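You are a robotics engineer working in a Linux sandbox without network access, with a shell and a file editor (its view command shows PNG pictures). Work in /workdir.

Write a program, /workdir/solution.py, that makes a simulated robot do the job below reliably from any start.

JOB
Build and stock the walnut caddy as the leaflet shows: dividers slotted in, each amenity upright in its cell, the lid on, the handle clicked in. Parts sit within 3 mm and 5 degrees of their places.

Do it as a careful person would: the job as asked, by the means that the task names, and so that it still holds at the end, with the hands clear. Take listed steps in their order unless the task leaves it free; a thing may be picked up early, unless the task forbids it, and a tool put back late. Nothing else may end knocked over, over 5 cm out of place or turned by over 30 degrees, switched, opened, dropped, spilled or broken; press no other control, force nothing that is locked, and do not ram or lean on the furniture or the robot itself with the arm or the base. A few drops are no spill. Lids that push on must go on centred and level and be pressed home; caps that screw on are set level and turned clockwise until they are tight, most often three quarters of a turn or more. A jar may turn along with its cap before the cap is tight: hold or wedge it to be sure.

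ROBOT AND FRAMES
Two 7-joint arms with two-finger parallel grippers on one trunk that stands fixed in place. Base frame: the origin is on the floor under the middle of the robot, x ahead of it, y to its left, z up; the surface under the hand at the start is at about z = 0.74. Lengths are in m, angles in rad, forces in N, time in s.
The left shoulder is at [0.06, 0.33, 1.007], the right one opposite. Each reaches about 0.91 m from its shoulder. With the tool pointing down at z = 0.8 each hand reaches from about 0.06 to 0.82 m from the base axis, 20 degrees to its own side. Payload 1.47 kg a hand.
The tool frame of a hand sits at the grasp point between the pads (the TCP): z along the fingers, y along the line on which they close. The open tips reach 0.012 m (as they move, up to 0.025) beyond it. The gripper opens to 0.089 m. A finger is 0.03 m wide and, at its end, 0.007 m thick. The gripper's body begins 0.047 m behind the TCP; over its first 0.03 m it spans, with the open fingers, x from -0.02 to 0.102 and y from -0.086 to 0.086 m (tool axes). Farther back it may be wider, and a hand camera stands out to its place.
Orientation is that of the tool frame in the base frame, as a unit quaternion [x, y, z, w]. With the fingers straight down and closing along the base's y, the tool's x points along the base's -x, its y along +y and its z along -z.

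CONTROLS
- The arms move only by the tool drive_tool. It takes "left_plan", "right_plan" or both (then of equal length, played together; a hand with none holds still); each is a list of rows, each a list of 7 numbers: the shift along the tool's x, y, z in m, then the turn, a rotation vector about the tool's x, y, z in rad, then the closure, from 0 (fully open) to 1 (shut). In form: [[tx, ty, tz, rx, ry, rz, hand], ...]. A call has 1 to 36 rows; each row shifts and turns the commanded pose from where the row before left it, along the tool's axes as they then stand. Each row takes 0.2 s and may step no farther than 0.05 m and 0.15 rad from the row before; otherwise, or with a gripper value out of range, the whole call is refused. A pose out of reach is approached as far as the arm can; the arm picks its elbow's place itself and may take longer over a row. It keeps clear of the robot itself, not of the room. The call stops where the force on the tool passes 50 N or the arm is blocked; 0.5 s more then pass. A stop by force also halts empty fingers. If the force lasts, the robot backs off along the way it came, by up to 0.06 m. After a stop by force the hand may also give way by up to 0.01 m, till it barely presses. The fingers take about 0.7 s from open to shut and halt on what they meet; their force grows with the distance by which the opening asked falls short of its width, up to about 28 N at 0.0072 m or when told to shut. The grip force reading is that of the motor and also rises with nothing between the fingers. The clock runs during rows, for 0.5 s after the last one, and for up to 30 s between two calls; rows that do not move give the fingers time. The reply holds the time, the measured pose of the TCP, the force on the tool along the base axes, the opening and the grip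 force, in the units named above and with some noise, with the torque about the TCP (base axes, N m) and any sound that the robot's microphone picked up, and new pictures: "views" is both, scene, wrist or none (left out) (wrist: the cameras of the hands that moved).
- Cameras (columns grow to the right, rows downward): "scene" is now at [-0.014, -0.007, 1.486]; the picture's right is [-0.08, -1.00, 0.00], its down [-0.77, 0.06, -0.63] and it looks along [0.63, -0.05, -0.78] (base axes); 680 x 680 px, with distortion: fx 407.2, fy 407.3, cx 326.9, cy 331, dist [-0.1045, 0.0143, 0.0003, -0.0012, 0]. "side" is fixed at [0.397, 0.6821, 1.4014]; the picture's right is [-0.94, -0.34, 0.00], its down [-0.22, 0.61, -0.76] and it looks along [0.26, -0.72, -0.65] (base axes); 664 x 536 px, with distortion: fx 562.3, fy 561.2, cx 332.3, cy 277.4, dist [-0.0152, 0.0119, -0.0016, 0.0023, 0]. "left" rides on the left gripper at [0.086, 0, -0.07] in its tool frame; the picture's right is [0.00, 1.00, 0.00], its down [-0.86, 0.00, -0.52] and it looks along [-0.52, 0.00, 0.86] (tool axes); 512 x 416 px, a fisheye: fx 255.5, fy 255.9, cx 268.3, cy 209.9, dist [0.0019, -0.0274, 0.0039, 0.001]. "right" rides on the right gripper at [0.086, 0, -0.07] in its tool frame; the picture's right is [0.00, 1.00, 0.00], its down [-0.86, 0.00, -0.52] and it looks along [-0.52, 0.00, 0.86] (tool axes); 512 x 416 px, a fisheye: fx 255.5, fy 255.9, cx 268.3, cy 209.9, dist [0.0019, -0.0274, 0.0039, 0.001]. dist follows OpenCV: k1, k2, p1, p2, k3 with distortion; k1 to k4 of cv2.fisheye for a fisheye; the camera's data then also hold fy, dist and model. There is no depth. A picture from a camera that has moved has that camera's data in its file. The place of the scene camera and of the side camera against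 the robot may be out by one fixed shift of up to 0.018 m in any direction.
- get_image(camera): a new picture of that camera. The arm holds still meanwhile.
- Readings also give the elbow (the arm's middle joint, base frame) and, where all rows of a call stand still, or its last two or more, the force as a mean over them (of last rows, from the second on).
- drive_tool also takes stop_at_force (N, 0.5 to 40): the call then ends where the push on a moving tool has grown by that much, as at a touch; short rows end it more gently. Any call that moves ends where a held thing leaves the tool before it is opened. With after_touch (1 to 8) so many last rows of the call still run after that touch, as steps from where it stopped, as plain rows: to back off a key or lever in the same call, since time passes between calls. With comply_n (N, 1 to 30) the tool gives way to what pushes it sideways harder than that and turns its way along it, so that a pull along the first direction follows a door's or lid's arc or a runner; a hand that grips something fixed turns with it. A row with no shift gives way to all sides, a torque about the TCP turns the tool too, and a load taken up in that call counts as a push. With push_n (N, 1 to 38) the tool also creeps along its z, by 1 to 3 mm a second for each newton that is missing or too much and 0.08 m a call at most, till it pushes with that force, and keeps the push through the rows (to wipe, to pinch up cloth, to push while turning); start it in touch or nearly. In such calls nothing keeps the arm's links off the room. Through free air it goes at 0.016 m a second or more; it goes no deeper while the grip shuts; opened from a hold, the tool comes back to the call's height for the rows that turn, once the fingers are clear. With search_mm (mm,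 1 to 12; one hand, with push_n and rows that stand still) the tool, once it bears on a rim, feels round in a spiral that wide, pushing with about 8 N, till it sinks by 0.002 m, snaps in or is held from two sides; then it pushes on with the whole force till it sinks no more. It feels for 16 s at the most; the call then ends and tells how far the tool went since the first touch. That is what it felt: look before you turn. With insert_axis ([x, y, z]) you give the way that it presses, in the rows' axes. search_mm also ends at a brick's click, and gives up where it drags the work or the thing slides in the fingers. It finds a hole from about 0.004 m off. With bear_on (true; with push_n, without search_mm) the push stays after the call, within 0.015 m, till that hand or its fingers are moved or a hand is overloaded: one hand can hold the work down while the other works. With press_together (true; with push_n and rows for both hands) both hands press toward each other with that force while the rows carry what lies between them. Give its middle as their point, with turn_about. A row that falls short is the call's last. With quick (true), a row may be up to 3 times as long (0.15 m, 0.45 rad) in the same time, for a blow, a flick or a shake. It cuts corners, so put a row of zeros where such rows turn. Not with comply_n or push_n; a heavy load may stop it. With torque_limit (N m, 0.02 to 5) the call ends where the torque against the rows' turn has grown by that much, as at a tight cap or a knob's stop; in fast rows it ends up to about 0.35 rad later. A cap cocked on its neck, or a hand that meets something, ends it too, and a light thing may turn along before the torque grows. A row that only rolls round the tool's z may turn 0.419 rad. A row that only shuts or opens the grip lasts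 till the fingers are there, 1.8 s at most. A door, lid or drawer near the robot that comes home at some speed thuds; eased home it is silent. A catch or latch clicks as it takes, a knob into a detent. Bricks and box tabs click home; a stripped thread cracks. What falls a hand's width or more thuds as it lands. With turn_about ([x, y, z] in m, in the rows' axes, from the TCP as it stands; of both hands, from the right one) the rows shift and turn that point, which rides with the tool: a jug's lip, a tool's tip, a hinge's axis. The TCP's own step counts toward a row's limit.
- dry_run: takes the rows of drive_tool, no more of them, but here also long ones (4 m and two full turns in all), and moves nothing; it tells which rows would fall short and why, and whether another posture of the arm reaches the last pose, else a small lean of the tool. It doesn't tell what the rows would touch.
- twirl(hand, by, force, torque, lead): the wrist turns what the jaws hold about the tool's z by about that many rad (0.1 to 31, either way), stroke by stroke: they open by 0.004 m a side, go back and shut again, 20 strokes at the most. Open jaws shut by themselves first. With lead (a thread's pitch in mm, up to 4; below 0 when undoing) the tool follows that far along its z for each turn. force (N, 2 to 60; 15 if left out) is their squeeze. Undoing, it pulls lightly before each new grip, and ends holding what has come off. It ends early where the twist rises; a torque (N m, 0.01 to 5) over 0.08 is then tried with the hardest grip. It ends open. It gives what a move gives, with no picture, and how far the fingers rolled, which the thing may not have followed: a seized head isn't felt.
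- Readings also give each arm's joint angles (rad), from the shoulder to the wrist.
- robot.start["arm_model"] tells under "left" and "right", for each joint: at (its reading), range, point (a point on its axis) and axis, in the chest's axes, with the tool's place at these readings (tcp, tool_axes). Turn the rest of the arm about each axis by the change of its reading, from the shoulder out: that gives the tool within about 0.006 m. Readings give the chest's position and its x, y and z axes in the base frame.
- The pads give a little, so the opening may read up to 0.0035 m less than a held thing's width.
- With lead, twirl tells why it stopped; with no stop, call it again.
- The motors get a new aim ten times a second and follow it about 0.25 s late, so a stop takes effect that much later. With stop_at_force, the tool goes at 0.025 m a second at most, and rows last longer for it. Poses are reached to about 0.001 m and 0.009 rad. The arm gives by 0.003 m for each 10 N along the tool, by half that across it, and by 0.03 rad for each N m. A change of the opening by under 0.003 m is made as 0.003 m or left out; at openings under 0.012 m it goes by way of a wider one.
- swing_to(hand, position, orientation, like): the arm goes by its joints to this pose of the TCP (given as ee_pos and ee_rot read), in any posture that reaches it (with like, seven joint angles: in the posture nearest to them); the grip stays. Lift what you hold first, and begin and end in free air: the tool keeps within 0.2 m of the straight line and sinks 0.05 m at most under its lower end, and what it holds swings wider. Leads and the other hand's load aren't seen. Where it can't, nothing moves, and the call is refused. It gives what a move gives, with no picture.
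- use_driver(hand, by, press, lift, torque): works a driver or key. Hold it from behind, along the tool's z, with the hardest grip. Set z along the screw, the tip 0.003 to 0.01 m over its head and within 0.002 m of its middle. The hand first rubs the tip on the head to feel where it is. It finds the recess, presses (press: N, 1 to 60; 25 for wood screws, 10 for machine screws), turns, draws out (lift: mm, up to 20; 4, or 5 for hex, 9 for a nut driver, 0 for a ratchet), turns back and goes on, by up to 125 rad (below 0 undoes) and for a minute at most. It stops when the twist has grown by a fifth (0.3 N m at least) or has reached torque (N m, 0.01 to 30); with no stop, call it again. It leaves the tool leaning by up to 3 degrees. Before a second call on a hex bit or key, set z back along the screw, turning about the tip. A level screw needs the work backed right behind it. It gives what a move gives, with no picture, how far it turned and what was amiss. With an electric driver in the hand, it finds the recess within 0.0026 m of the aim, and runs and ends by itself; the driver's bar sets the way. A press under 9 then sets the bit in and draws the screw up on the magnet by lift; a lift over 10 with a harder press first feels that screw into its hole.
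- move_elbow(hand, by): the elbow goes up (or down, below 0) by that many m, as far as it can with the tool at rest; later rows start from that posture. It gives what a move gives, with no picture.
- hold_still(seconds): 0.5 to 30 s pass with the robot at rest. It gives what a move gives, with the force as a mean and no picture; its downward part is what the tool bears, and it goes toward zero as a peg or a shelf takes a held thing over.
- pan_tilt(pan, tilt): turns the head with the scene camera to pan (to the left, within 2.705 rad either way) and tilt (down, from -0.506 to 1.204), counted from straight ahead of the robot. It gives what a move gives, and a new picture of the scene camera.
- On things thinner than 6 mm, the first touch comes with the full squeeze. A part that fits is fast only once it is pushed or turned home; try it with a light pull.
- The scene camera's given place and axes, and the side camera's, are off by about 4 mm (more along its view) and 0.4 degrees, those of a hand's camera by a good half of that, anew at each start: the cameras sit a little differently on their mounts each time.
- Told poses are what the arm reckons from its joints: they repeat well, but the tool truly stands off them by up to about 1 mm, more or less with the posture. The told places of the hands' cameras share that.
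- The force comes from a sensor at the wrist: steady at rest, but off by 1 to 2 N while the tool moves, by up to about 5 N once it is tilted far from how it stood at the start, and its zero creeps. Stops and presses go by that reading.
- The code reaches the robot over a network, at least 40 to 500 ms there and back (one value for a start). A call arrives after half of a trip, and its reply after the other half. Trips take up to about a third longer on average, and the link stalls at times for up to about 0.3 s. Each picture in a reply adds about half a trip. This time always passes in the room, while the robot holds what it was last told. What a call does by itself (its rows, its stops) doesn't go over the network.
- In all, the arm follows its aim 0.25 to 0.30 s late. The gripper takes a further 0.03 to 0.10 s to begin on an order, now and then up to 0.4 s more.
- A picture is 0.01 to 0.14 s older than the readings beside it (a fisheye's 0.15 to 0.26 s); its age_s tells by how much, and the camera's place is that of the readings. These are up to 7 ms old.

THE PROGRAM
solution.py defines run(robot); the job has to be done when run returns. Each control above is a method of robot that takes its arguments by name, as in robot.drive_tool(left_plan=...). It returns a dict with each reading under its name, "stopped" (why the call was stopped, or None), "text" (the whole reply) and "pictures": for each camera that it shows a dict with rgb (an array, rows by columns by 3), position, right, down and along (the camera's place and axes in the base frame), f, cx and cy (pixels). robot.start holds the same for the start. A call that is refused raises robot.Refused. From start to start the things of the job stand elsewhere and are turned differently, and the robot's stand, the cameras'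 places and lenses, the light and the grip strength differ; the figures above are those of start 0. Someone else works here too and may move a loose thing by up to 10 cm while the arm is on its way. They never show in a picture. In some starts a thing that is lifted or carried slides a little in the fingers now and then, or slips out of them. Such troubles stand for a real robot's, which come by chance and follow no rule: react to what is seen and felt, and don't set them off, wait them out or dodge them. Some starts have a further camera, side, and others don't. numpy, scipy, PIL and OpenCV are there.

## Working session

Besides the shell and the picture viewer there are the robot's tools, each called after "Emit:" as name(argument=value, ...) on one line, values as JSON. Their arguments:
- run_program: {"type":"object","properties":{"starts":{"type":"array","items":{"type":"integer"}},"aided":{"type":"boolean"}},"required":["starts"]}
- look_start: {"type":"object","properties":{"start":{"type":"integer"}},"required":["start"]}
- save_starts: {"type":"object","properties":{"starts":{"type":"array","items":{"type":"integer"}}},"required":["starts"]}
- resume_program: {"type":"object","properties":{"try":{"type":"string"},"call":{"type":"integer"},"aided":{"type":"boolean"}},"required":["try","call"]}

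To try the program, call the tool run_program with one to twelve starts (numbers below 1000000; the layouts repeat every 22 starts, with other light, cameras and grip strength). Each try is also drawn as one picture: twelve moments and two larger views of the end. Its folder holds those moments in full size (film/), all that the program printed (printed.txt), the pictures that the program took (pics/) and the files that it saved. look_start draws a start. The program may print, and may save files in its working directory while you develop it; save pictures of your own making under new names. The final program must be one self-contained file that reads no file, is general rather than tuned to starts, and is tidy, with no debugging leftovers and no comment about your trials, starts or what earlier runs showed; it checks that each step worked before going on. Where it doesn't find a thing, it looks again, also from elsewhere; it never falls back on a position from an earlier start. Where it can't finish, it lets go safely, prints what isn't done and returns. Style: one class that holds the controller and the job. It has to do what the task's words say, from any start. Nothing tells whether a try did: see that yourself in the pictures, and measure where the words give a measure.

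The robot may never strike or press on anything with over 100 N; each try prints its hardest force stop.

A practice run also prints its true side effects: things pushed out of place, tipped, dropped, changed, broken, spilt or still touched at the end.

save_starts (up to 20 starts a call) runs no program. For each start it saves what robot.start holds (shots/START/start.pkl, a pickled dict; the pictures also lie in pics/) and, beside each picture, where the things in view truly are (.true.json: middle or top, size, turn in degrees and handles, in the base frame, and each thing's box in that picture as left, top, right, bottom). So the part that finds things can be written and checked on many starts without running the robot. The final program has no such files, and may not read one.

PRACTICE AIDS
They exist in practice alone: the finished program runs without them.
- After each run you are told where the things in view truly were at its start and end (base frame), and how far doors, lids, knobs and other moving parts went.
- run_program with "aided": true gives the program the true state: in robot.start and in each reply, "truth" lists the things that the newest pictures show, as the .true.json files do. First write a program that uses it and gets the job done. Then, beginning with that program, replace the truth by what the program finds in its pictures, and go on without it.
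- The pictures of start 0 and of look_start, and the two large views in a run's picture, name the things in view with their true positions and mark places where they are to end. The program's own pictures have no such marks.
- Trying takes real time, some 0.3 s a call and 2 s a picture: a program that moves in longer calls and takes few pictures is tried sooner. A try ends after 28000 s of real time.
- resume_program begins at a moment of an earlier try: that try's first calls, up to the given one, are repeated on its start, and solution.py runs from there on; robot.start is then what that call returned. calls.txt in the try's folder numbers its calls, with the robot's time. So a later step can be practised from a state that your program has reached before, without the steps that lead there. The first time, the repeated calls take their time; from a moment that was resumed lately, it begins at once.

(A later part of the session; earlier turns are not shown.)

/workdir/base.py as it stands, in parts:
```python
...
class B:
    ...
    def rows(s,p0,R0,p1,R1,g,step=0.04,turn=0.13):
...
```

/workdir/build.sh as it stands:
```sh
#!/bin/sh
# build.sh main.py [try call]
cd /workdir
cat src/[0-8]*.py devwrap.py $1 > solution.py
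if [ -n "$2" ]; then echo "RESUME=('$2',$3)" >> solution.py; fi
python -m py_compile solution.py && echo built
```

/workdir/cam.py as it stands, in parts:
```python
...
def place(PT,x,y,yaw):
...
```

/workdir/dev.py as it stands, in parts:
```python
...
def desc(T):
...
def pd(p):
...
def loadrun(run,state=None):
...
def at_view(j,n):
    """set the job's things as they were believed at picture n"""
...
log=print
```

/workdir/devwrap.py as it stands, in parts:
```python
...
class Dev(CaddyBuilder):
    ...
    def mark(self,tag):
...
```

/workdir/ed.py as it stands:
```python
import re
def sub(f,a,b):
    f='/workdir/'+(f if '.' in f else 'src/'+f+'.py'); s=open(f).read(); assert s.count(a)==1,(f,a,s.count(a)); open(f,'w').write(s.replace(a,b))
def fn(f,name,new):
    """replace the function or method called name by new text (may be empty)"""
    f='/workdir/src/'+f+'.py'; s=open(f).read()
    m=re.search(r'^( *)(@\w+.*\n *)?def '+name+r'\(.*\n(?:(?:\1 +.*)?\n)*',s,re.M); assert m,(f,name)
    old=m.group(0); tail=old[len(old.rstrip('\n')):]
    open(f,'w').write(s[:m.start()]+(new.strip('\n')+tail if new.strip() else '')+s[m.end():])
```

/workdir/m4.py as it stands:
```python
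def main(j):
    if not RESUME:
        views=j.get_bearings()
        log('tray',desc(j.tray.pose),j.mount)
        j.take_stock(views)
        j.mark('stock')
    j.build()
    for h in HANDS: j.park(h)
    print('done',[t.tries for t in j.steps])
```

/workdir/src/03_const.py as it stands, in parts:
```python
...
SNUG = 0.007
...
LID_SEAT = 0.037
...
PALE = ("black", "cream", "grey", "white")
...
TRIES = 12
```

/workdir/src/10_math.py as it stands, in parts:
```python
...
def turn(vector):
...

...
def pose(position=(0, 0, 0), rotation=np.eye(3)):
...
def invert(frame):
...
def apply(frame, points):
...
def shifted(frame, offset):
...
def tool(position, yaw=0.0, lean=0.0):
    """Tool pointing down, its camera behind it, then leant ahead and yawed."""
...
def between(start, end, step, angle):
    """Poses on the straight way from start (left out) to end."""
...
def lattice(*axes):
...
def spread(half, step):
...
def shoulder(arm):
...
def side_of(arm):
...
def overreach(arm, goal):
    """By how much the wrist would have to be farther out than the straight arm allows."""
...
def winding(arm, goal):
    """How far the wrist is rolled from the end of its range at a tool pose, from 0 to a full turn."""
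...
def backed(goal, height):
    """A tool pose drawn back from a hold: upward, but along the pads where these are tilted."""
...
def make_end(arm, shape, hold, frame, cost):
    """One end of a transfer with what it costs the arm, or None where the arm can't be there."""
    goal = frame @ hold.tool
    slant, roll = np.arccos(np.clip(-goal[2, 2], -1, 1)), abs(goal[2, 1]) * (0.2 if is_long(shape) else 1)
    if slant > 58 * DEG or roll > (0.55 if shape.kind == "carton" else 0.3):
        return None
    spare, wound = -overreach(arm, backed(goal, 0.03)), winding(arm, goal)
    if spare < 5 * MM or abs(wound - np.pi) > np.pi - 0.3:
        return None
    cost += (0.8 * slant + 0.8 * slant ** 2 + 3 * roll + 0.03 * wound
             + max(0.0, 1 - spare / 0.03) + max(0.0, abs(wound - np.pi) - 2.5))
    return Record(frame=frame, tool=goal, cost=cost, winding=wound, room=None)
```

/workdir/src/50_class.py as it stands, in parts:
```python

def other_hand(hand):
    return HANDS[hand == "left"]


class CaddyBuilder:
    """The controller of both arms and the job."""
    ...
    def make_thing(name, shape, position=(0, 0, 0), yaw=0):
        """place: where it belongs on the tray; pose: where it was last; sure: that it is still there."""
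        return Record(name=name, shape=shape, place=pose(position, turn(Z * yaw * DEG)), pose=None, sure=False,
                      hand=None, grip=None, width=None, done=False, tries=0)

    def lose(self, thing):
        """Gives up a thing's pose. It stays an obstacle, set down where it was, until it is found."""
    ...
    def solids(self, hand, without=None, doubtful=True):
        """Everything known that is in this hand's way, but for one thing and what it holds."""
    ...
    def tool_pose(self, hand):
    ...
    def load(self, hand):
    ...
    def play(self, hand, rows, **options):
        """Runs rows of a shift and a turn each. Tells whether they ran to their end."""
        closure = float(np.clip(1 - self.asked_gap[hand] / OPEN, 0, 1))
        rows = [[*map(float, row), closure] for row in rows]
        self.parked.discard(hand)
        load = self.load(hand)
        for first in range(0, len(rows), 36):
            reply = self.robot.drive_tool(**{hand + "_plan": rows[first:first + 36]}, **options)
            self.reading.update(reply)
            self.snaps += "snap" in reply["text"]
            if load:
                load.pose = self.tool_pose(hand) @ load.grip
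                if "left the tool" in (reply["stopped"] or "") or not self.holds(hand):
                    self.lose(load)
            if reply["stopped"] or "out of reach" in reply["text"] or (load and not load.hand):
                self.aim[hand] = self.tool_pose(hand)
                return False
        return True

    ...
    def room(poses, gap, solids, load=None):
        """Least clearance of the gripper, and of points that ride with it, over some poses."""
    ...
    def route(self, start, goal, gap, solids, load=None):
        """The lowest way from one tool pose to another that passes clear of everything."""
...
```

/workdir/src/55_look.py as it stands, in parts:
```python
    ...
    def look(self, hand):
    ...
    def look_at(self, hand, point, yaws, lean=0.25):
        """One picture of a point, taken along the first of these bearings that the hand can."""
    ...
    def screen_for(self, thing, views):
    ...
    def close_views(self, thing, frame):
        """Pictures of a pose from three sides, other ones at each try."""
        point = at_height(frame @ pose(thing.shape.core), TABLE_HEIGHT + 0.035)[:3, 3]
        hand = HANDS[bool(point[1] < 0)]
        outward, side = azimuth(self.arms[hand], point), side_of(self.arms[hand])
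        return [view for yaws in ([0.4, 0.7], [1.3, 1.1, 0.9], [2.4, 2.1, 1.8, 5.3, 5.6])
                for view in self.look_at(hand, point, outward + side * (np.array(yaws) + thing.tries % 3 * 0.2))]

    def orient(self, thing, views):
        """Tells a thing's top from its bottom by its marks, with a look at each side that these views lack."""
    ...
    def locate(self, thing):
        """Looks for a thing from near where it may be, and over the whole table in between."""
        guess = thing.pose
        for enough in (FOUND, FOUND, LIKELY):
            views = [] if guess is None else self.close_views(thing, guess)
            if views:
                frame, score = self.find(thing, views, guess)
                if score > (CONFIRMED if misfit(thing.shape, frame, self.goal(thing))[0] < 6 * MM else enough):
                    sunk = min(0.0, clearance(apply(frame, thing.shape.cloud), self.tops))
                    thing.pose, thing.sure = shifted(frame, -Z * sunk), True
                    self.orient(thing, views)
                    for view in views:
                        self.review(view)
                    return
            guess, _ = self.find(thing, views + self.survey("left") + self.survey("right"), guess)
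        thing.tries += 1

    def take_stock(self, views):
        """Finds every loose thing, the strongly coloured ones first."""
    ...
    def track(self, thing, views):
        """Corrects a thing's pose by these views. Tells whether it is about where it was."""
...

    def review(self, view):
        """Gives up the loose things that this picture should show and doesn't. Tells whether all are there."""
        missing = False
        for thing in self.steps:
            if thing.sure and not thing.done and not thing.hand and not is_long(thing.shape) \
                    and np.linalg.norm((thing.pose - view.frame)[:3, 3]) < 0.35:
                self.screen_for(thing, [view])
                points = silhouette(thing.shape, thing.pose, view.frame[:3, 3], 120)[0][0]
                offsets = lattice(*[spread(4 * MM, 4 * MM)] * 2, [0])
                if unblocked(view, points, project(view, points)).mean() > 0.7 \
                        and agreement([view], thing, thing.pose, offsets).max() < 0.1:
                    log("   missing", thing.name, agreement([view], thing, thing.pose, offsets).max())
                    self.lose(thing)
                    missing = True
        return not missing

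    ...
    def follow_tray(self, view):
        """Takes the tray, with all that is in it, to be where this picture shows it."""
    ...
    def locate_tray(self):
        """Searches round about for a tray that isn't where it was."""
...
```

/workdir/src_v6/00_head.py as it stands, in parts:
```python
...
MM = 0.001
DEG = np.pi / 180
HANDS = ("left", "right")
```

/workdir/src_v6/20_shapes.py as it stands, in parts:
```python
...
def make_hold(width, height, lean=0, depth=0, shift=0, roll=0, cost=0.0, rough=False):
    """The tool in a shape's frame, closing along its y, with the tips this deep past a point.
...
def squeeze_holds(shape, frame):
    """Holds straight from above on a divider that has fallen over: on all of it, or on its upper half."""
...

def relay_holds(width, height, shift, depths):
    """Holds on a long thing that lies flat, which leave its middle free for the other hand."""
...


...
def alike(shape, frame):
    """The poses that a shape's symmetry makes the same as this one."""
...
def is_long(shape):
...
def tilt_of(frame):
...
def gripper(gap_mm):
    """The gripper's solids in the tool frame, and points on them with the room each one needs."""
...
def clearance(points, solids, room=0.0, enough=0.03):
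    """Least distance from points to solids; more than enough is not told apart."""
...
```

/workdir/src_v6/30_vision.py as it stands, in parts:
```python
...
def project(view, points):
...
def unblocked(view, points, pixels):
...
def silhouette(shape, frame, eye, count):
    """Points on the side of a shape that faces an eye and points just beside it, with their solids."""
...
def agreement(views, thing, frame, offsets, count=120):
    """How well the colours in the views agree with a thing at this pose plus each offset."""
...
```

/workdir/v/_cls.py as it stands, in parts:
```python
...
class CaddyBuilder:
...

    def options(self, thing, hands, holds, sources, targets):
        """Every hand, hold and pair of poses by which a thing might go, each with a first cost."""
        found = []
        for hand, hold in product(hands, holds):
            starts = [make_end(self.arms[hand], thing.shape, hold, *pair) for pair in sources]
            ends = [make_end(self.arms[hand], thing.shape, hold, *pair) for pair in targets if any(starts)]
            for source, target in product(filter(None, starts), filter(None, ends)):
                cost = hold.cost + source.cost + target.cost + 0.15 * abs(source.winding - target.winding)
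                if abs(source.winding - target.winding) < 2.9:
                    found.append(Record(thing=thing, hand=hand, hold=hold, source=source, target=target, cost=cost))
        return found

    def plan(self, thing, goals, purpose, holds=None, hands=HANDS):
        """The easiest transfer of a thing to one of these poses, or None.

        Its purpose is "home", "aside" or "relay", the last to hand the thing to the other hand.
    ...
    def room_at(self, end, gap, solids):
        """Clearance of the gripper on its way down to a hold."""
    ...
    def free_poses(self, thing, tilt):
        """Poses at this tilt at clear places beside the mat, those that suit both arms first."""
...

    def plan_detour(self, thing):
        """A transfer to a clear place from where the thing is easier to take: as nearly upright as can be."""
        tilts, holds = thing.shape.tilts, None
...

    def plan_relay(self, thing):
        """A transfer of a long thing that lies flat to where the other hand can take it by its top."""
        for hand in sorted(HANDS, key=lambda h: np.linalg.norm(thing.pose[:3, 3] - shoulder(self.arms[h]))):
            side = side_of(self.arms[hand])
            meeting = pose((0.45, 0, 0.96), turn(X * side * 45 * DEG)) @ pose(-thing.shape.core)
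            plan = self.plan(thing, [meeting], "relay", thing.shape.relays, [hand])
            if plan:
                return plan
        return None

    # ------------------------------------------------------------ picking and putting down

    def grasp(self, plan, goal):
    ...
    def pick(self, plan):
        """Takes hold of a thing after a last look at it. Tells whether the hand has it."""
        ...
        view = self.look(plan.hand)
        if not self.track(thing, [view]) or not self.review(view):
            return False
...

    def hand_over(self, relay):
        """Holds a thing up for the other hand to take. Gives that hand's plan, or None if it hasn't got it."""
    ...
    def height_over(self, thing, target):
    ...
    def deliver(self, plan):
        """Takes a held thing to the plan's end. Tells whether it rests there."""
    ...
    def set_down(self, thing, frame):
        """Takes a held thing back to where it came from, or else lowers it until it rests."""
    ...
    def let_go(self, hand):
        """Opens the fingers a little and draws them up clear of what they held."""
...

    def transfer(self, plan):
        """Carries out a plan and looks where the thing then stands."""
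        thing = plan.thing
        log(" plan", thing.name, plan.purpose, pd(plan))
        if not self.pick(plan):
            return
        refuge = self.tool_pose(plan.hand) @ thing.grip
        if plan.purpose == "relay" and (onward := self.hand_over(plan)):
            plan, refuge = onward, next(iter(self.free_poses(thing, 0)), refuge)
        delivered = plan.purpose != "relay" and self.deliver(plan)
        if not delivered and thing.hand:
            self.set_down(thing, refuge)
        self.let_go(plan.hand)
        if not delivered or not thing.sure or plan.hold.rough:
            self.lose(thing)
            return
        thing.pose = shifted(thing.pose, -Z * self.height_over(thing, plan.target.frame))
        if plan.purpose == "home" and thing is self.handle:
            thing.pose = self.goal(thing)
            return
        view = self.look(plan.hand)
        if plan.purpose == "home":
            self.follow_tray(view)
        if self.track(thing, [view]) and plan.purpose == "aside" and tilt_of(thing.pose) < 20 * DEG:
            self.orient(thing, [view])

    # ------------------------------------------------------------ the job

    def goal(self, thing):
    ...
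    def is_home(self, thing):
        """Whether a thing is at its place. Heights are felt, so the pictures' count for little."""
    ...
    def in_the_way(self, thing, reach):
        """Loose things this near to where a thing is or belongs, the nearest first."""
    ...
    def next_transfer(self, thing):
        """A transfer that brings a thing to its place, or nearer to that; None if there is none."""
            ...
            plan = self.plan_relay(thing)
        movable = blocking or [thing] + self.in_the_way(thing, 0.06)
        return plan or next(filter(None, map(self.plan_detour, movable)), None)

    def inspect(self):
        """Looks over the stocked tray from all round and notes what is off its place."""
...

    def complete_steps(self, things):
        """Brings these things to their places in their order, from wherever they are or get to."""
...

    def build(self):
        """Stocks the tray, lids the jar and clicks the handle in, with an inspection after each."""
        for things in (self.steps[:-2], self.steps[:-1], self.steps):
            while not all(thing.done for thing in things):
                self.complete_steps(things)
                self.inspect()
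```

```bash
cd /workdir; cat > e1.py <<'E'
from ed import *
sub('20_shapes','''def relay_holds(''','''def end_holds(shape):
    """Holds from all round on the very ends of a small thing, with the middle or a corner of the pads."""
    low, high, length = shape.solids[0], shape.solids[-1], 2 * shape.half[2] / MM
    holds = []
    for (solid, height), lean, aside in product(((low, 6), (high, length - 6)), range(-165, 181, 15), (0, -10, 10)):
        for shift in [0] if solid.round else [0, 11]:
            hold = make_hold(2 * solid.half[1] / MM, height, lean, 3, shift, cost=abs(aside) / 20)
            hold.tool = hold.tool @ pose(X * aside * MM)
            parts = gripper(round(hold.width / MM))
            if clearance(apply(hold.tool, parts.cloud), shape.solids, parts.room) > -1.5 * MM:
                holds.append(hold)
    if length < 50:
        holds += [make_hold(length, length / 2, 0, depth, roll=90, cost=-depth / 10) for depth in (0, -6, -11.5)]
    return holds


def spare_holds(shape, frame):
    """Holds for a thing that has come to rest where its usual holds don't fit."""
    if shape.kind == "handle":
        return [make_hold(18, 136, lean, depth, shift, side * roll, (14 - depth + abs(shift) / 6) / 5, rough=True)
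                for lean, depth, shift, roll, side in product((0, -20, 20), (14, 7, 5), (0, -30, 30),
                                                              range(45, 136, 15), (-1, 1))]
    return squeeze_holds(shape, frame) if shape.kind == "divider" else end_holds(shape)


def relay_holds(''')
sub('50_class','hand=None, grip=None, width=None, done=False, tries=0)','hand=None, grip=None, width=None, done=False, tries=0, setbacks=[])')
fn('60_plan','options','''
    def options(self, thing, hands, holds, sources, targets):
        """Every hand, hold and pair of poses by which a thing might go, each with a first cost."""
        found = []
        for hand, hold in product(hands, holds):
            starts = [make_end(self.arms[hand], thing.shape, hold, *pair) for pair in sources]
            ends = [make_end(self.arms[hand], thing.shape, hold, *pair) for pair in targets if any(starts)]
            for source in filter(None, starts):
                cost = hold.cost + source.cost + sum(0.3 + (np.abs(source.tool - failed).max() < 0.3)
                                                     for used, failed in thing.setbacks if used == hand)
                found += [Record(thing=thing, hand=hand, hold=hold, source=source, target=target,
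                                 cost=cost + target.cost + 0.15 * abs(source.winding - target.winding))
                          for target in ends if target and abs(source.winding - target.winding) < 2.9]
        return found
''')
fn('60_plan','plan_detour','''
    def plan_detour(self, thing, awkward=False):
        """A transfer to a clear place from where the thing is easier to take: as nearly upright as can be."""
        shape = thing.shape
        holds = spare_holds(shape, thing.pose) if awkward or is_long(shape) else shape.holds
        tilts = {"divider": [np.clip(tilt_of(thing.pose) / DEG, 0, 155)], "handle": (88, -88)}.get(shape.kind, shape.tilts)
        return first(self.plan(thing, self.free_poses(thing, tilt), "aside", holds) for tilt in tilts)
''')
fn('60_plan','plan_relay','''
    def plan_relay(self, thing):
        """A transfer of a long thing that lies flat to where the other hand can take it by its top."""
        for hand in sorted(HANDS, key=lambda h: np.linalg.norm(thing.pose[:3, 3] - shoulder(self.arms[h]))):
            side = side_of(self.arms[hand])
            meeting = pose((0.45, 0, 0.96), turn(X * side * 45 * DEG)) @ pose(-thing.shape.core)
            offered = Record(**{**vars(thing), "pose": meeting})
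            plan = self.plan(thing, [meeting], "relay", thing.shape.relays, [hand])
            if plan and self.plan(offered, [self.goal(thing)], "home", hands=[other_hand(hand)]):
                return plan
        return None
''')
sub('50_class','''def other_hand(hand):''','''def first(results):
    return next(filter(None, results), None)


def other_hand(hand):''')
sub('50_class','''        for first in range(0, len(rows), 36):
            reply = self.robot.drive_tool(**{hand + "_plan": rows[first:first + 36]}, **options)''','''        for k in range(0, len(rows), 36):
            reply = self.robot.drive_tool(**{hand + "_plan": rows[k:k + 36]}, **options)''')
sub('70_job','''        return plan or next(filter(None, map(self.plan_detour, movable)), None)''','''        return plan or first(self.plan_detour(other, awkward) for awkward in (False, True) for other in movable)''')
sub('70_job','''            if plan:
                self.transfer(plan)
            else:
                log(" NO PLAN", thing.name)
                self.lose(thing)
''','''            if not plan:
                log(" NO PLAN", thing.name)
                self.lose(thing)
            elif not self.transfer(plan):
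                plan.thing.setbacks.append((plan.hand, plan.source.tool))
''')
fn('65_carry','transfer','''
    def transfer(self, plan):
        """Carries out a plan and looks where the thing then stands. Tells whether it was delivered."""
        thing = plan.thing
        log(" plan", thing.name, plan.purpose, pd(plan))
        if not self.pick(plan):
            return False
        refuge = self.tool_pose(plan.hand) @ thing.grip
        if plan.purpose == "relay" and (onward := self.hand_over(plan)):
            plan, refuge = onward, next(iter(self.free_poses(thing, 0)), refuge)
        delivered = plan.purpose != "relay" and self.deliver(plan)
        if not delivered and thing.hand:
            self.set_down(thing, refuge)
        self.let_go(plan.hand)
        if not delivered or not thing.sure or plan.hold.rough:
            self.lose(thing)
        elif thing is self.handle:
            thing.pose = self.goal(thing)
        else:
            thing.pose = shifted(thing.pose, -Z * self.height_over(thing, plan.target.frame))
            view = self.look(plan.hand)
            if plan.purpose == "home":
                self.follow_tray(view)
            if self.track(thing, [view]) and plan.purpose == "aside" and tilt_of(thing.pose) < 20 * DEG:
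                self.orient(thing, [view])
        return delivered
''')
E
python e1.py; cat > t.py <<'E'
from dev import *
def case(run,name,tries=2):
    j=loadrun(run); L=open(f'runs/{run}/log.txt').read().split('\n')
    k=next(i for i,l in enumerate(L) if l.startswith(' NO PLAN '+name) or (name[0]=='*' and l.startswith(' plan '+name[1:]))); name=name.strip('*')
    n=int(next(l for l in L[k:] if l.startswith('  #')).split()[0][1:]); m=min(x for x in j.metas if x>=n); at_view(j,m)
    t=next(t for t in j.steps if t.name==name); t.sure=True; t.tries=tries
    for x in j.things: x.setbacks=[]
    t0=time.time(); p=j.next_transfer(t); print(run,name,desc(t.pose),'->',p and (p.thing.name,p.purpose,pd(p),desc(p.target.frame)),'%.1fs'%(time.time()-t0)); return j,t,p
if __name__=='__main__':
  for a in [('023_start67','sewing kit'),('023_start69','cotton buds'),('023_start80','foot soak'),('023_start78','*face scrub'),('023_start78','handle'),('023_start69','handle'),('023_start80','handle')]: case(*a)
E
python t.py; cat v/samp.log | cut -c1-40
```

```text
023_start67 sewing kit [0.5557 -0.0522 0.7850] tilt 56.3 az -90 yaw -0.1 -> ('sewing kit', 'aside', 'r (sl11 w5.1 r5.6)>(sl45 w5.0 r30.0) c1.6 g22', '[0.3200 0.0000 0.7401] tilt 0.0 az 0 yaw 150.0') 1.3s
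023_start69 cotton buds [0.5578 0.0189 0.7873] tilt 35.4 az 65 yaw 87.2 -> ('cotton buds', 'aside', 'l (sl22 w4.9 r0.1)>(sl15 w4.8 r30.0) c2.0 g7', '[0.3200 -0.1000 0.7401] tilt 0.0 az 0 yaw -150.0') 1.7s
023_start80 foot soak [0.5612 0.1233 0.7611] tilt 0.1 az 177 yaw 0.0 -> ('foot soak', 'aside', 'r (sl0 w1.5 r2.8)>(sl0 w1.5 r30.0) c0.6 g7', '[0.3800 -0.0500 0.7392] tilt 0.0 az 0 yaw -45.0') 6.6s
023_start78 face scrub [0.4252 -0.2810 0.7577] tilt 87.5 az -175 yaw -174.5 -> ('face scrub', 'aside', 'r (sl2 w3.2 r8.7)>(sl0 w3.0 r8.8) c0.7 g22', '[0.3315 0.0199 0.7584] tilt 90.0 az -120 yaw 164.0') 3.6s
023_start78 handle [0.6015 0.0576 0.7563] tilt 87.2 az 0 yaw -89.6 -> ('handle', 'aside', 'l (sl3 w1.9 r1.3)>(sl2 w2.4 r3.4) c3.6 g7', '[0.2141 0.0000 0.7437] tilt 88.0 az -0 yaw 90.0') 1.8s
023_start69 handle [0.6440 0.1157 0.7577] tilt 89.7 az 3 yaw -87.2 -> None 3.0s
023_start80 handle [0.6516 0.2253 0.7912] tilt 99.5 az -3 yaw -91.8 -> None 2.9s
```

```bash
cd /workdir; cat > t2.py <<'E'
from t import *
for run in ('023_start69','023_start80'):
    j,t,p=case(run,'handle'); sol=j.solids('left',t); R=[]
    for h in spare_holds(t.shape,t.pose):
        for f in alike(t.shape,t.pose):
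            for hand in HANDS:
                g=f@h.tool
                if g[2,2]>-0.5: continue
                e=make_end(j.arms[hand],t.shape,h,f,0)
                r=j.room([backed(g,x) for x in (0,.02,.045)],h.width+SNUG,sol)
                R.append((round(r*1000,1),hand[0],e is not None,round(overreach(j.arms[hand],backed(g,.03))*1000),round(winding(j.arms[hand],g),1),g[:3,2].round(2),g[:3,3].round(3)))
    R.sort(key=lambda r:-r[0]); print(*R[:4],sep='\n'); print(*[r for r in R if r[2]][:4],sep='\n')
    print(len(j.free_poses(t,88)),len(j.free_poses(t,-88)))
E
python t2.py; cat v/samp.log | cut -c1-40
```

```text
023_start69 handle [0.6440 0.1157 0.7577] tilt 89.7 az 3 yaw -87.2 -> None 2.8s
(np.float64(-3.6), 'l', True, -54, np.float64(5.0), array([ 0.26,  0.01, -0.96]), array([0.773, 0.152, 0.778]))
(np.float64(-3.6), 'r', False, 79, np.float64(2.2), array([ 0.26,  0.01, -0.96]), array([0.773, 0.152, 0.778]))
(np.float64(-3.6), 'l', True, -54, np.float64(1.9), array([ 0.26,  0.01, -0.96]), array([0.773, 0.152, 0.778]))
(np.float64(-3.6), 'r', False, 79, np.float64(5.3), array([ 0.26,  0.01, -0.96]), array([0.773, 0.152, 0.778]))
(np.float64(-3.6), 'l', True, -54, np.float64(5.0), array([ 0.26,  0.01, -0.96]), array([0.773, 0.152, 0.778]))
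(np.float64(-3.6), 'l', True, -54, np.float64(1.9), array([ 0.26,  0.01, -0.96]), array([0.773, 0.152, 0.778]))
(np.float64(-3.7), 'l', True, -32, np.float64(2.0), array([ 0.26,  0.01, -0.96]), array([0.776, 0.092, 0.778]))
(np.float64(-3.7), 'l', True, -32, np.float64(5.1), array([ 0.26,  0.01, -0.96]), array([0.776, 0.092, 0.778]))
3 0
023_start80 handle [0.6516 0.2253 0.7912] tilt 99.5 az -3 yaw -91.8 -> None 2.9s
(np.float64(5.8), 'l', True, -19, np.float64(4.8), array([ 0.09, -0.09, -0.99]), array([0.785, 0.251, 0.786]))
(np.float64(5.8), 'r', False, 204, np.float64(2.3), array([ 0.09, -0.09, -0.99]), array([0.785, 0.251, 0.786]))
(np.float64(5.8), 'l', True, -19, np.float64(1.6), array([ 0.09, -0.09, -0.99]), array([0.785, 0.251, 0.786]))
(np.float64(5.8), 'r', False, 204, np.float64(5.4), array([ 0.09, -0.09, -0.99]), array([0.785, 0.251, 0.786]))
(np.float64(5.8), 'l', True, -19, np.float64(4.8), array([ 0.09, -0.09, -0.99]), array([0.785, 0.251, 0.786]))
(np.float64(5.8), 'l', True, -19, np.float64(1.6), array([ 0.09, -0.09, -0.99]), array([0.785, 0.251, 0.786]))
(np.float64(4.7), 'l', True, -19, np.float64(4.8), array([ 0.09, -0.09, -0.99]), array([0.785, 0.251, 0.784]))
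(np.float64(4.7), 'l', True, -19, np.float64(1.6), array([ 0.09, -0.09, -0.99]), array([0.785, 0.251, 0.784]))
3 3
```

```bash
cd /workdir; python - <<'E'
import cv2,numpy as np,glob
ims=[]
for r in ('69','80'):
    im=cv2.imread(f'runs/023_start{r}/film.png'); ims.append(cv2.resize(im[640:820,230:430],None,fx=3,fy=3,interpolation=cv2.INTER_CUBIC))
cv2.imwrite('v/a.png',np.hstack(ims))
E
ls runs/023_start69/film/
```

```text
00_0s.png
01_52s.png
02_175s.png
03_284s.png
04_452s.png
05_701s.png
06_1070s.png
07_1320s.png
08_1629s.png
09_2004s.png
10_2731s.png
11_3087s.png
```

View /workdir/v/a.png

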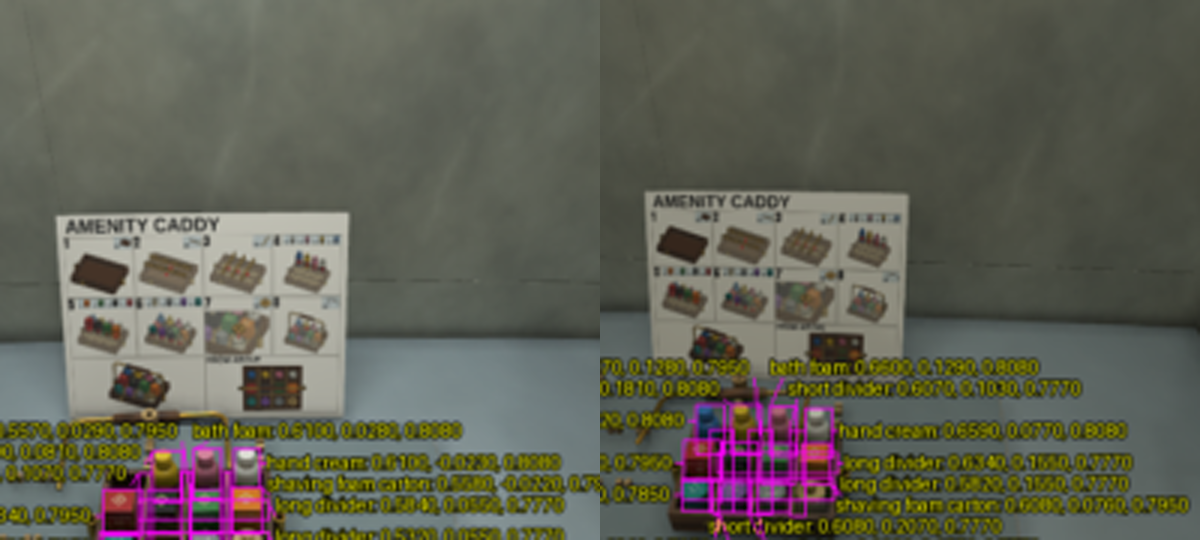

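```bash
cd /workdir; cat > e1.py <<'E'
from ed import *
sub('20_shapes','''        return [make_hold(18, 136, lean, depth, shift, side * roll, (14 - depth + abs(shift) / 6) / 5, rough=True)
                for lean, depth, shift, roll, side in product((0, -20, 20), (14, 7, 5), (0, -30, 30),
                                                              range(45, 136, 15), (-1, 1))]
''','''        return [make_hold(18 if abs(shift) < 50 else 7, 136, lean, depth, shift, side * roll,
                          (14 - depth + abs(shift) / 6) / 5, rough=True)
                for lean, depth, shift, roll, side in product((0, -20, 20), (14, 7, 5), (0, -30, 30, -72, 72),
                                                              range(45, 136, 15), (-1, 1))]
''')
E
python e1.py; cat > t2.py <<'E'
from t import *
import dev,collections
C=collections.Counter()
def complete(self, option, present, later):
    arm, width = self.arms[option.hand], option.hold.width
    start, end = option.source.tool, option.target.tool
    way = self.route(start, end, width, later, apply(invert(option.hold.tool), option.thing.shape.cloud))
    r=oc(self,option,present,later)
    C[(option.hand,way is not None and (round(way[1][2,3],2),round(max(overreach(arm,p) for p in way)*200)*5),r,round(option.source.winding),round(option.target.winding))]+=1
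    return r
oc=CaddyBuilder.complete; CaddyBuilder.complete=complete
for run in ('023_start69','023_start80'):
    C.clear(); j,t,p=case(run,'handle'); print(C)
E
python t2.py; cat v/samp.log | cut -c1-40
```

```text
023_start69 handle [0.6440 0.1157 0.7577] tilt 89.7 az 3 yaw -87.2 -> None 4.4s
Counter()
023_start80 handle [0.6516 0.2253 0.7912] tilt 99.5 az -3 yaw -91.8 -> None 5.3s
Counter()
```

```bash
cd /workdir; cat > t2.py <<'E'
from t import *
for run in ('023_start69','023_start80'):
    j,t,p=case(run,'handle'); sol=j.solids('left',t); R=[]
    for tilt in (88,-88):
        O=j.options(t,HANDS,spare_holds(t.shape,t.pose),[(f,0) for f in alike(t.shape,t.pose)],[(f,0) for g in j.free_poses(t,tilt) for f in alike(t.shape,g)])
        R=[(round(j.room_at(o.source,o.hold.width+SNUG,sol)*1e3,1),round(j.room_at(o.target,o.hold.width+SNUG,sol)*1e3,1),o.hold.width,o.source.tool[:3,2].round(2).tolist(),o.target.tool[:3,2].round(2).tolist(),o.target.tool[:3,3].round(3).tolist()) for o in O]
        R.sort(key=lambda r:-min(r[:2])); print(tilt,len(O),*R[:2],sep='\n')
E
python t2.py | sed 's/np.float64//g'; cat v/samp.log | cut -c1-40; ps aux | grep samples | head -2
```

```text
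023_start69 handle [0.6440 0.1157 0.7577] tilt 89.7 az 3 yaw -87.2 -> None 4.6s
88
919
((-2.4), (-0.2), 0.007, [0.26, 0.01, -0.96], [0.29, -0.0, -0.96], [0.344, 0.072, 0.768])
((-2.4), (-0.2), 0.007, [0.26, 0.01, -0.96], [0.29, -0.0, -0.96], [0.314, 0.072, 0.768])
-88
0
023_start80 handle [0.6516 0.2253 0.7912] tilt 99.5 az -3 yaw -91.8 -> None 5.1s
88
747
((16.2), (-0.2), 0.007, [0.09, -0.09, -0.99], [0.29, -0.0, -0.96], [0.374, -0.072, 0.767])
((16.2), (-0.2), 0.007, [0.09, -0.09, -0.99], [0.29, -0.0, -0.96], [0.344, -0.072, 0.767])
-88
324
((3.1), (-0.2), 0.007, [0.09, -0.09, -0.99], [-0.29, 0.0, -0.96], [0.326, -0.072, 0.767])
((3.1), (-0.2), 0.007, [0.09, -0.09, -0.99], [-0.29, 0.0, -0.96], [0.326, -0.022, 0.767])
agent     6607  0.0  0.0   4320  2608 ?        S    03:10   0:00 grep samples
```

```bash
cd /workdir; cat > e1.py <<'E'
from ed import *
sub('20_shapes','product((0, -20, 20), (14, 7, 5), (0, -30, 30, -72, 72),','product((0, -20, 20), (14, 7, 4, 1.5), (0, -30, 30, -72, 72),')
E
python e1.py; python t.py | tail -3; cat v/samp.log | cut -c1-40
```

```text
023_start78 handle [0.6015 0.0576 0.7563] tilt 87.2 az 0 yaw -89.6 -> ('handle', 'aside', 'l (sl21 w1.8 r3.9)>(sl20 w2.3 r1.9) c3.5 g22', '[0.2141 0.0000 0.7437] tilt 88.0 az -0 yaw 90.0') 2.4s
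023_start69 handle [0.6440 0.1157 0.7577] tilt 89.7 az 3 yaw -87.2 -> ('handle', 'aside', 'l (sl15 w1.8 r1.0)>(sl17 w2.5 r3.2) c6.0 g7', '[0.2141 0.0000 0.7444] tilt 88.0 az -0 yaw 90.0') 2.9s
023_start80 handle [0.6516 0.2253 0.7912] tilt 99.5 az -3 yaw -91.8 -> ('handle', 'aside', 'l (sl8 w1.6 r6.1)>(sl17 w2.4 r1.9) c4.8 g22', '[0.2741 0.0000 0.7435] tilt 88.0 az -0 yaw 90.0') 1.6s
```

```bash
cd /workdir; cat > e1.py <<'E'
from ed import *
sub('70_job','''        movable = blocking or [thing] + self.in_the_way(thing, 0.06)
        return plan or first(self.plan_detour(other, awkward) for awkward in (False, True) for other in movable)''','''        movable = blocking or [thing] + self.in_the_way(thing, 0.06)
        easy = movable[:1] + [other for other in movable[1:] if not is_long(other.shape)]
        return plan or first(map(self.plan_detour, easy)) or first(self.plan_detour(other, True) for other in movable)''')
E
python e1.py; sleep 420; cat v/samp.log | cut -c1-40; ls -la v/S_* | awk '{print $8,$9}' | tail -18
```

```text
019_start23 {'yellow': 2467, 'white': 36
019_start30 {'yellow': 3683, 'white': 10
019_start35 {'yellow': 7366, 'white': 70
019_start36 {'table': 27600, 'white': 44
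019_start39 {'yellow': 7357, 'white': 70
020_start45 {'table': 78000, 'wood': 174
020_start56 {'table': 127800, 'paper': 2
020_start57 {'table': 71400, 'paper': 14
020_start58 {'table': 61800, 'wood': 139
020_start61 {'table': 78000, 'paper': 16
020_start63 {'table': 62400, 'paper': 11
023_start66 {'table': 70800, 'paper': 15
023_start68 {'table': 106200, 'paper': 2
023_start69 {'table': 198000, 'paper': 4
023_start78 {'table': 97200, 'paper': 18
023_start80 {'table': 146400, 'wood': 32
06:58 v/S_016_start9.pkl
03:06 v/S_019_start23.pkl
03:06 v/S_019_start30.pkl
03:06 v/S_019_start35.pkl
03:06 v/S_019_start36.pkl
03:07 v/S_019_start39.pkl
03:07 v/S_020_start45.pkl
03:07 v/S_020_start56.pkl
03:08 v/S_020_start57.pkl
03:08 v/S_020_start58.pkl
03:08 v/S_020_start61.pkl
03:08 v/S_020_start63.pkl
03:09 v/S_023_start66.pkl
03:09 v/S_023_start68.pkl
03:10 v/S_023_start69.pkl
03:10 v/S_023_start78.pkl
03:11 v/S_023_start80.pkl
06:58 v/S_shots.pkl
```

```bash
cd /workdir; cat > ev2.py <<'E'
from dev import *
import dev,collections
dev.log=lambda *a:None
P=collections.defaultdict(list); N=collections.defaultdict(list); rng=np.random.default_rng(0)
for run in '019_start35 019_start39 020_start45 020_start56 020_start57 020_start58 020_start61 020_start63 023_start66 023_start68 023_start78 023_start80 021_start44 021_start47 021_start50 021_start51'.split():
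    j=loadrun(run); ns=list(j.metas); first=next(n for n in ns if j.metas[n]['things'][2][0] is not None)
    for n in [n for n in ns if n<first][::3]+[n for n in ns if n>=first][::6]:
        at_view(j,max(n,first)); v=j.view(n)
        if v is None: continue
        for t in j.amenities+[j.lid]:
            if not t.sure or t.hand or np.linalg.norm((t.pose-v.frame)[:3,3])>0.36: continue
            if t.shape.solids[0].colour not in PALE+('wood','pink'): continue
            j.screen_for(t,[v]); p=silhouette(t.shape,t.pose,v.frame[:3,3],120)[0][0]
            if unblocked(v,p,project(v,p)).mean()<0.7: continue
            P[t.name].append((agreement([v],t,t.pose,lattice(*[spread(.002,.002)]*2,[0])).max(),run[-2:]))
            off=lattice(spread(.09,.01),spread(.09,.01),[0]); off=off[np.linalg.norm(off,axis=1)>0.04]
            N[t.name].append(agreement([v],t,t.pose,off,60).max())
for k in P:
    a=[x for x,_ in P[k]]; print(k.ljust(12),len(a),np.percentile(a,[2,10,50]).round(2),np.percentile(N[k],[50,90,98]).round(2),[r for _,r in sorted(P[k])[:4]])
E
cp src/05_colours.py v/colours_old.py; time python ev2.py; python train.py; python ev2.py; diff <(grep -A2 '"grey"' v/colours_old.py) <(grep -A2 '"grey"' src/05_colours.py)
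```

```text
foot soak    184 [0.31 0.39 0.57] [0.17 0.27 0.32] ['58', '63', '80', '80']
cream jar    91 [0.25 0.38 0.57] [0.13 0.22 0.3 ] ['39', '80', '56', '80']
lid          97 [0.54 0.57 0.67] [0.12 0.22 0.3 ] ['35', '78', '61', '35']
bath foam    51 [0.48 0.55 0.61] [0.16 0.27 0.36] ['68', '68', '78', '66']
hand cream   45 [0.35 0.4  0.5 ] [0.19 0.26 0.35] ['80', '68', '39', '61']
shoe sponge  63 [0.17 0.2  0.32] [0.19 0.28 0.33] ['39', '80', '68', '56']
foot soak    184 [0.38 0.47 0.57] [0.17 0.26 0.31] ['80', '58', '63', '80']
cream jar    91 [0.37 0.49 0.57] [0.13 0.23 0.29] ['39', '39', '56', '39']
lid          97 [0.59 0.61 0.67] [0.11 0.2  0.29] ['35', '78', '78', '61']
bath foam    51 [0.52 0.57 0.61] [0.16 0.27 0.35] ['68', '78', '68', '68']
hand cream   45 [0.4  0.43 0.5 ] [0.16 0.25 0.34] ['39', '80', '68', '39']
shoe sponge  63 [0.17 0.28 0.39] [0.19 0.27 0.31] ['80', '68', '57', '61']
1,3c1,3
<     "grey": ((0.47, 6, -1, 6, 1.1, 1.1, 14, -0.34, 0.51, -0.23),
<              (0.30, -1, 0, -88, 2.1, 1.4, 20, 0.12, 0.42, -0.11),
<              (0.22, 2, -1, -72, 1.9, 1.3, 16, -0.26, 0.41, -0.15)),
---
>     "grey": ((0.51, 6, -1, 0, 1.2, 1.2, 18, -0.34, 0.38, 0.00),
>              (0.43, 1, -1, -82, 3.1, 1.5, 21, -0.23, 0.54, -0.16),
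>              (0.06, 14, -15, -130, 5.7, 9.6, 32, -0.79, -0.57, 0.59)),
real	1m3.680s
user	0m55.958s
sys	0m0.809s
```

```bash
cd /workdir; python - <<'E'
import pickle
M=pickle.load(open('runs/023_start78/metas.pkl','rb')); last=None
for n,m in M['metas'].items():
    for t in m['truth'] or []:
        if t['name']=='hand cream' and t['centre']!=last: print(n,t['centre'],t['tilt']); last=t['centre']
E
grep -n "DROP handle" -B1 runs/023_start78/log.txt | cut -c1-60; ./build.sh m4.py
```

```text
4 [0.843, -0.203, 0.756] 91
290 [0.349, 0.05, 0.863] 90
295 [0.35, 0.05, 0.756] 91
306 [0.61, -0.023, 0.858] 0
311 [0.61, -0.023, 0.808] 0
641 [0.607, -0.026, 0.808] 0
926-  #638 t1349 drive l [0.5754, 0.0705, 1.0169] e[-178.4 -
927: DROP handle [0.5771 0.0705 0.8722] tilt 0.1 az 51 yaw 9
built
```

```bash
cd /workdir; cat > e1.py <<'E'
from ed import *
fn('70_job','complete_steps','''
    def next_thing(self):
        """Searches for all that has got lost. Gives the first thing that is not at its place, or None."""
        if not self.tray.sure:
            self.locate_tray()
        for thing in self.steps:
            if not thing.sure and thing.misses < 2:
                self.locate(thing)
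        for thing in self.steps:
            if not thing.done:
                if not thing.sure and not self.locate(thing):
                    raise RuntimeError(f"the {thing.name} is not to be found")
                thing.done = self.is_home(thing)
                if not thing.done:
                    return thing
                if thing is self.lid:
                    self.jar.pose = thing.pose @ pose(-Z * LID_SEAT)
                self.mark(thing.name)
        return None

    def attempt(self, thing):
        """Makes one transfer toward getting a thing to its place."""
        if thing.tries >= TRIES:
            raise RuntimeError(f"the {thing.name} won't go to its place")
        thing.tries += 1
        plan = self.next_transfer(thing)
        if not plan:
            log(" NO PLAN", thing.name)
            self.lose(thing)
        elif not self.transfer(plan):
            plan.thing.setbacks.append((plan.hand, plan.source.tool))
''')
fn('70_job','build','''
    def build(self):
        """Brings everything to its place in order, with an inspection before the lid, the handle and the end."""
        inspected = False
        while (thing := self.next_thing()) or not inspected:
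            inspected = not inspected and (thing is None or thing is self.lid or thing is self.handle)
            if inspected:
                self.inspect()
            else:
                self.attempt(thing)
''')
sub('50_class','done=False, tries=0, setbacks=[])','done=False, tries=0, misses=0, setbacks=[])')
sub('55_look','''        """Looks for a thing from near where it may be, and over the whole table in between."""''','''        """Looks for a thing from near where it may be, and over the whole table in between. Tells if it is found."""''')
sub('55_look','''                    thing.pose, thing.sure = shifted(frame, -Z * sunk), True
''','''                    thing.pose, thing.sure, thing.misses = shifted(frame, -Z * sunk), True, 0
''')
sub('55_look','''                        self.review(view)
                    return
''','''                        self.review(view)
                    return thing.sure
''')
sub('55_look','''guess)
        thing.tries += 1
''','''guess)
        thing.misses += 1
        return False
''')
sub('55_look','''        return [view for yaws in ([0.4, 0.7], [1.3, 1.1, 0.9], [2.4, 2.1, 1.8, 5.3, 5.6])
                for view in self.look_at(hand, point, outward + side * (np.array(yaws) + thing.tries % 3 * 0.2))]''','''        outward += side * 0.2 * ((thing.tries + thing.misses) % 3)
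        return [view for yaws in ([0.4, 0.7], [1.3, 1.1, 0.9], [2.4, 2.1, 1.8, 5.3, 5.6])
                for view in self.look_at(hand, point, outward + side * np.array(yaws))]''')
E
python e1.py; ./build.sh m4.py; sed -n '/def locate(/,/def take_stock/p' src/55_look.py
```

```text
built
    def locate(self, thing):
        """Looks for a thing from near where it may be, and over the whole table in between. Tells if it is found."""
        guess = thing.pose
        for enough in (FOUND, FOUND, LIKELY):
            views = [] if guess is None else self.close_views(thing, guess)
            if views:
                frame, score = self.find(thing, views, guess)
                if score > (CONFIRMED if misfit(thing.shape, frame, self.goal(thing))[0] < 6 * MM else enough):
                    sunk = min(0.0, clearance(apply(frame, thing.shape.cloud), self.tops))
                    thing.pose, thing.sure, thing.misses = shifted(frame, -Z * sunk), True, 0
                    self.orient(thing, views)
                    for view in views:
                        self.review(view)
                    return thing.sure
            guess, _ = self.find(thing, views + self.survey("left") + self.survey("right"), guess)
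        thing.misses += 1
        return False

    def take_stock(self, views):
```

```bash
cd /workdir; cat > e1.py <<'E'
from ed import *
sub('55_look','''                        self.review(view)
                    return thing.sure
''','''                        self.review(view, thing)
                    return True
''')
sub('55_look','''    def review(self, view):
        """Gives up the loose things that this picture should show and doesn't. Tells whether all are there."""
        missing = False
        for thing in self.steps:
            if thing.sure and not thing.done''','''    def review(self, view, seen):
        """Gives up the other loose things that this picture should show and doesn't. Tells whether all are there."""
        missing = False
        for thing in self.steps:
            if thing is not seen and thing.sure and not thing.done''')
sub('65_carry','self.review(view):','self.review(view, thing):')
E
python e1.py; ./build.sh m4.py
```

```text
built
```

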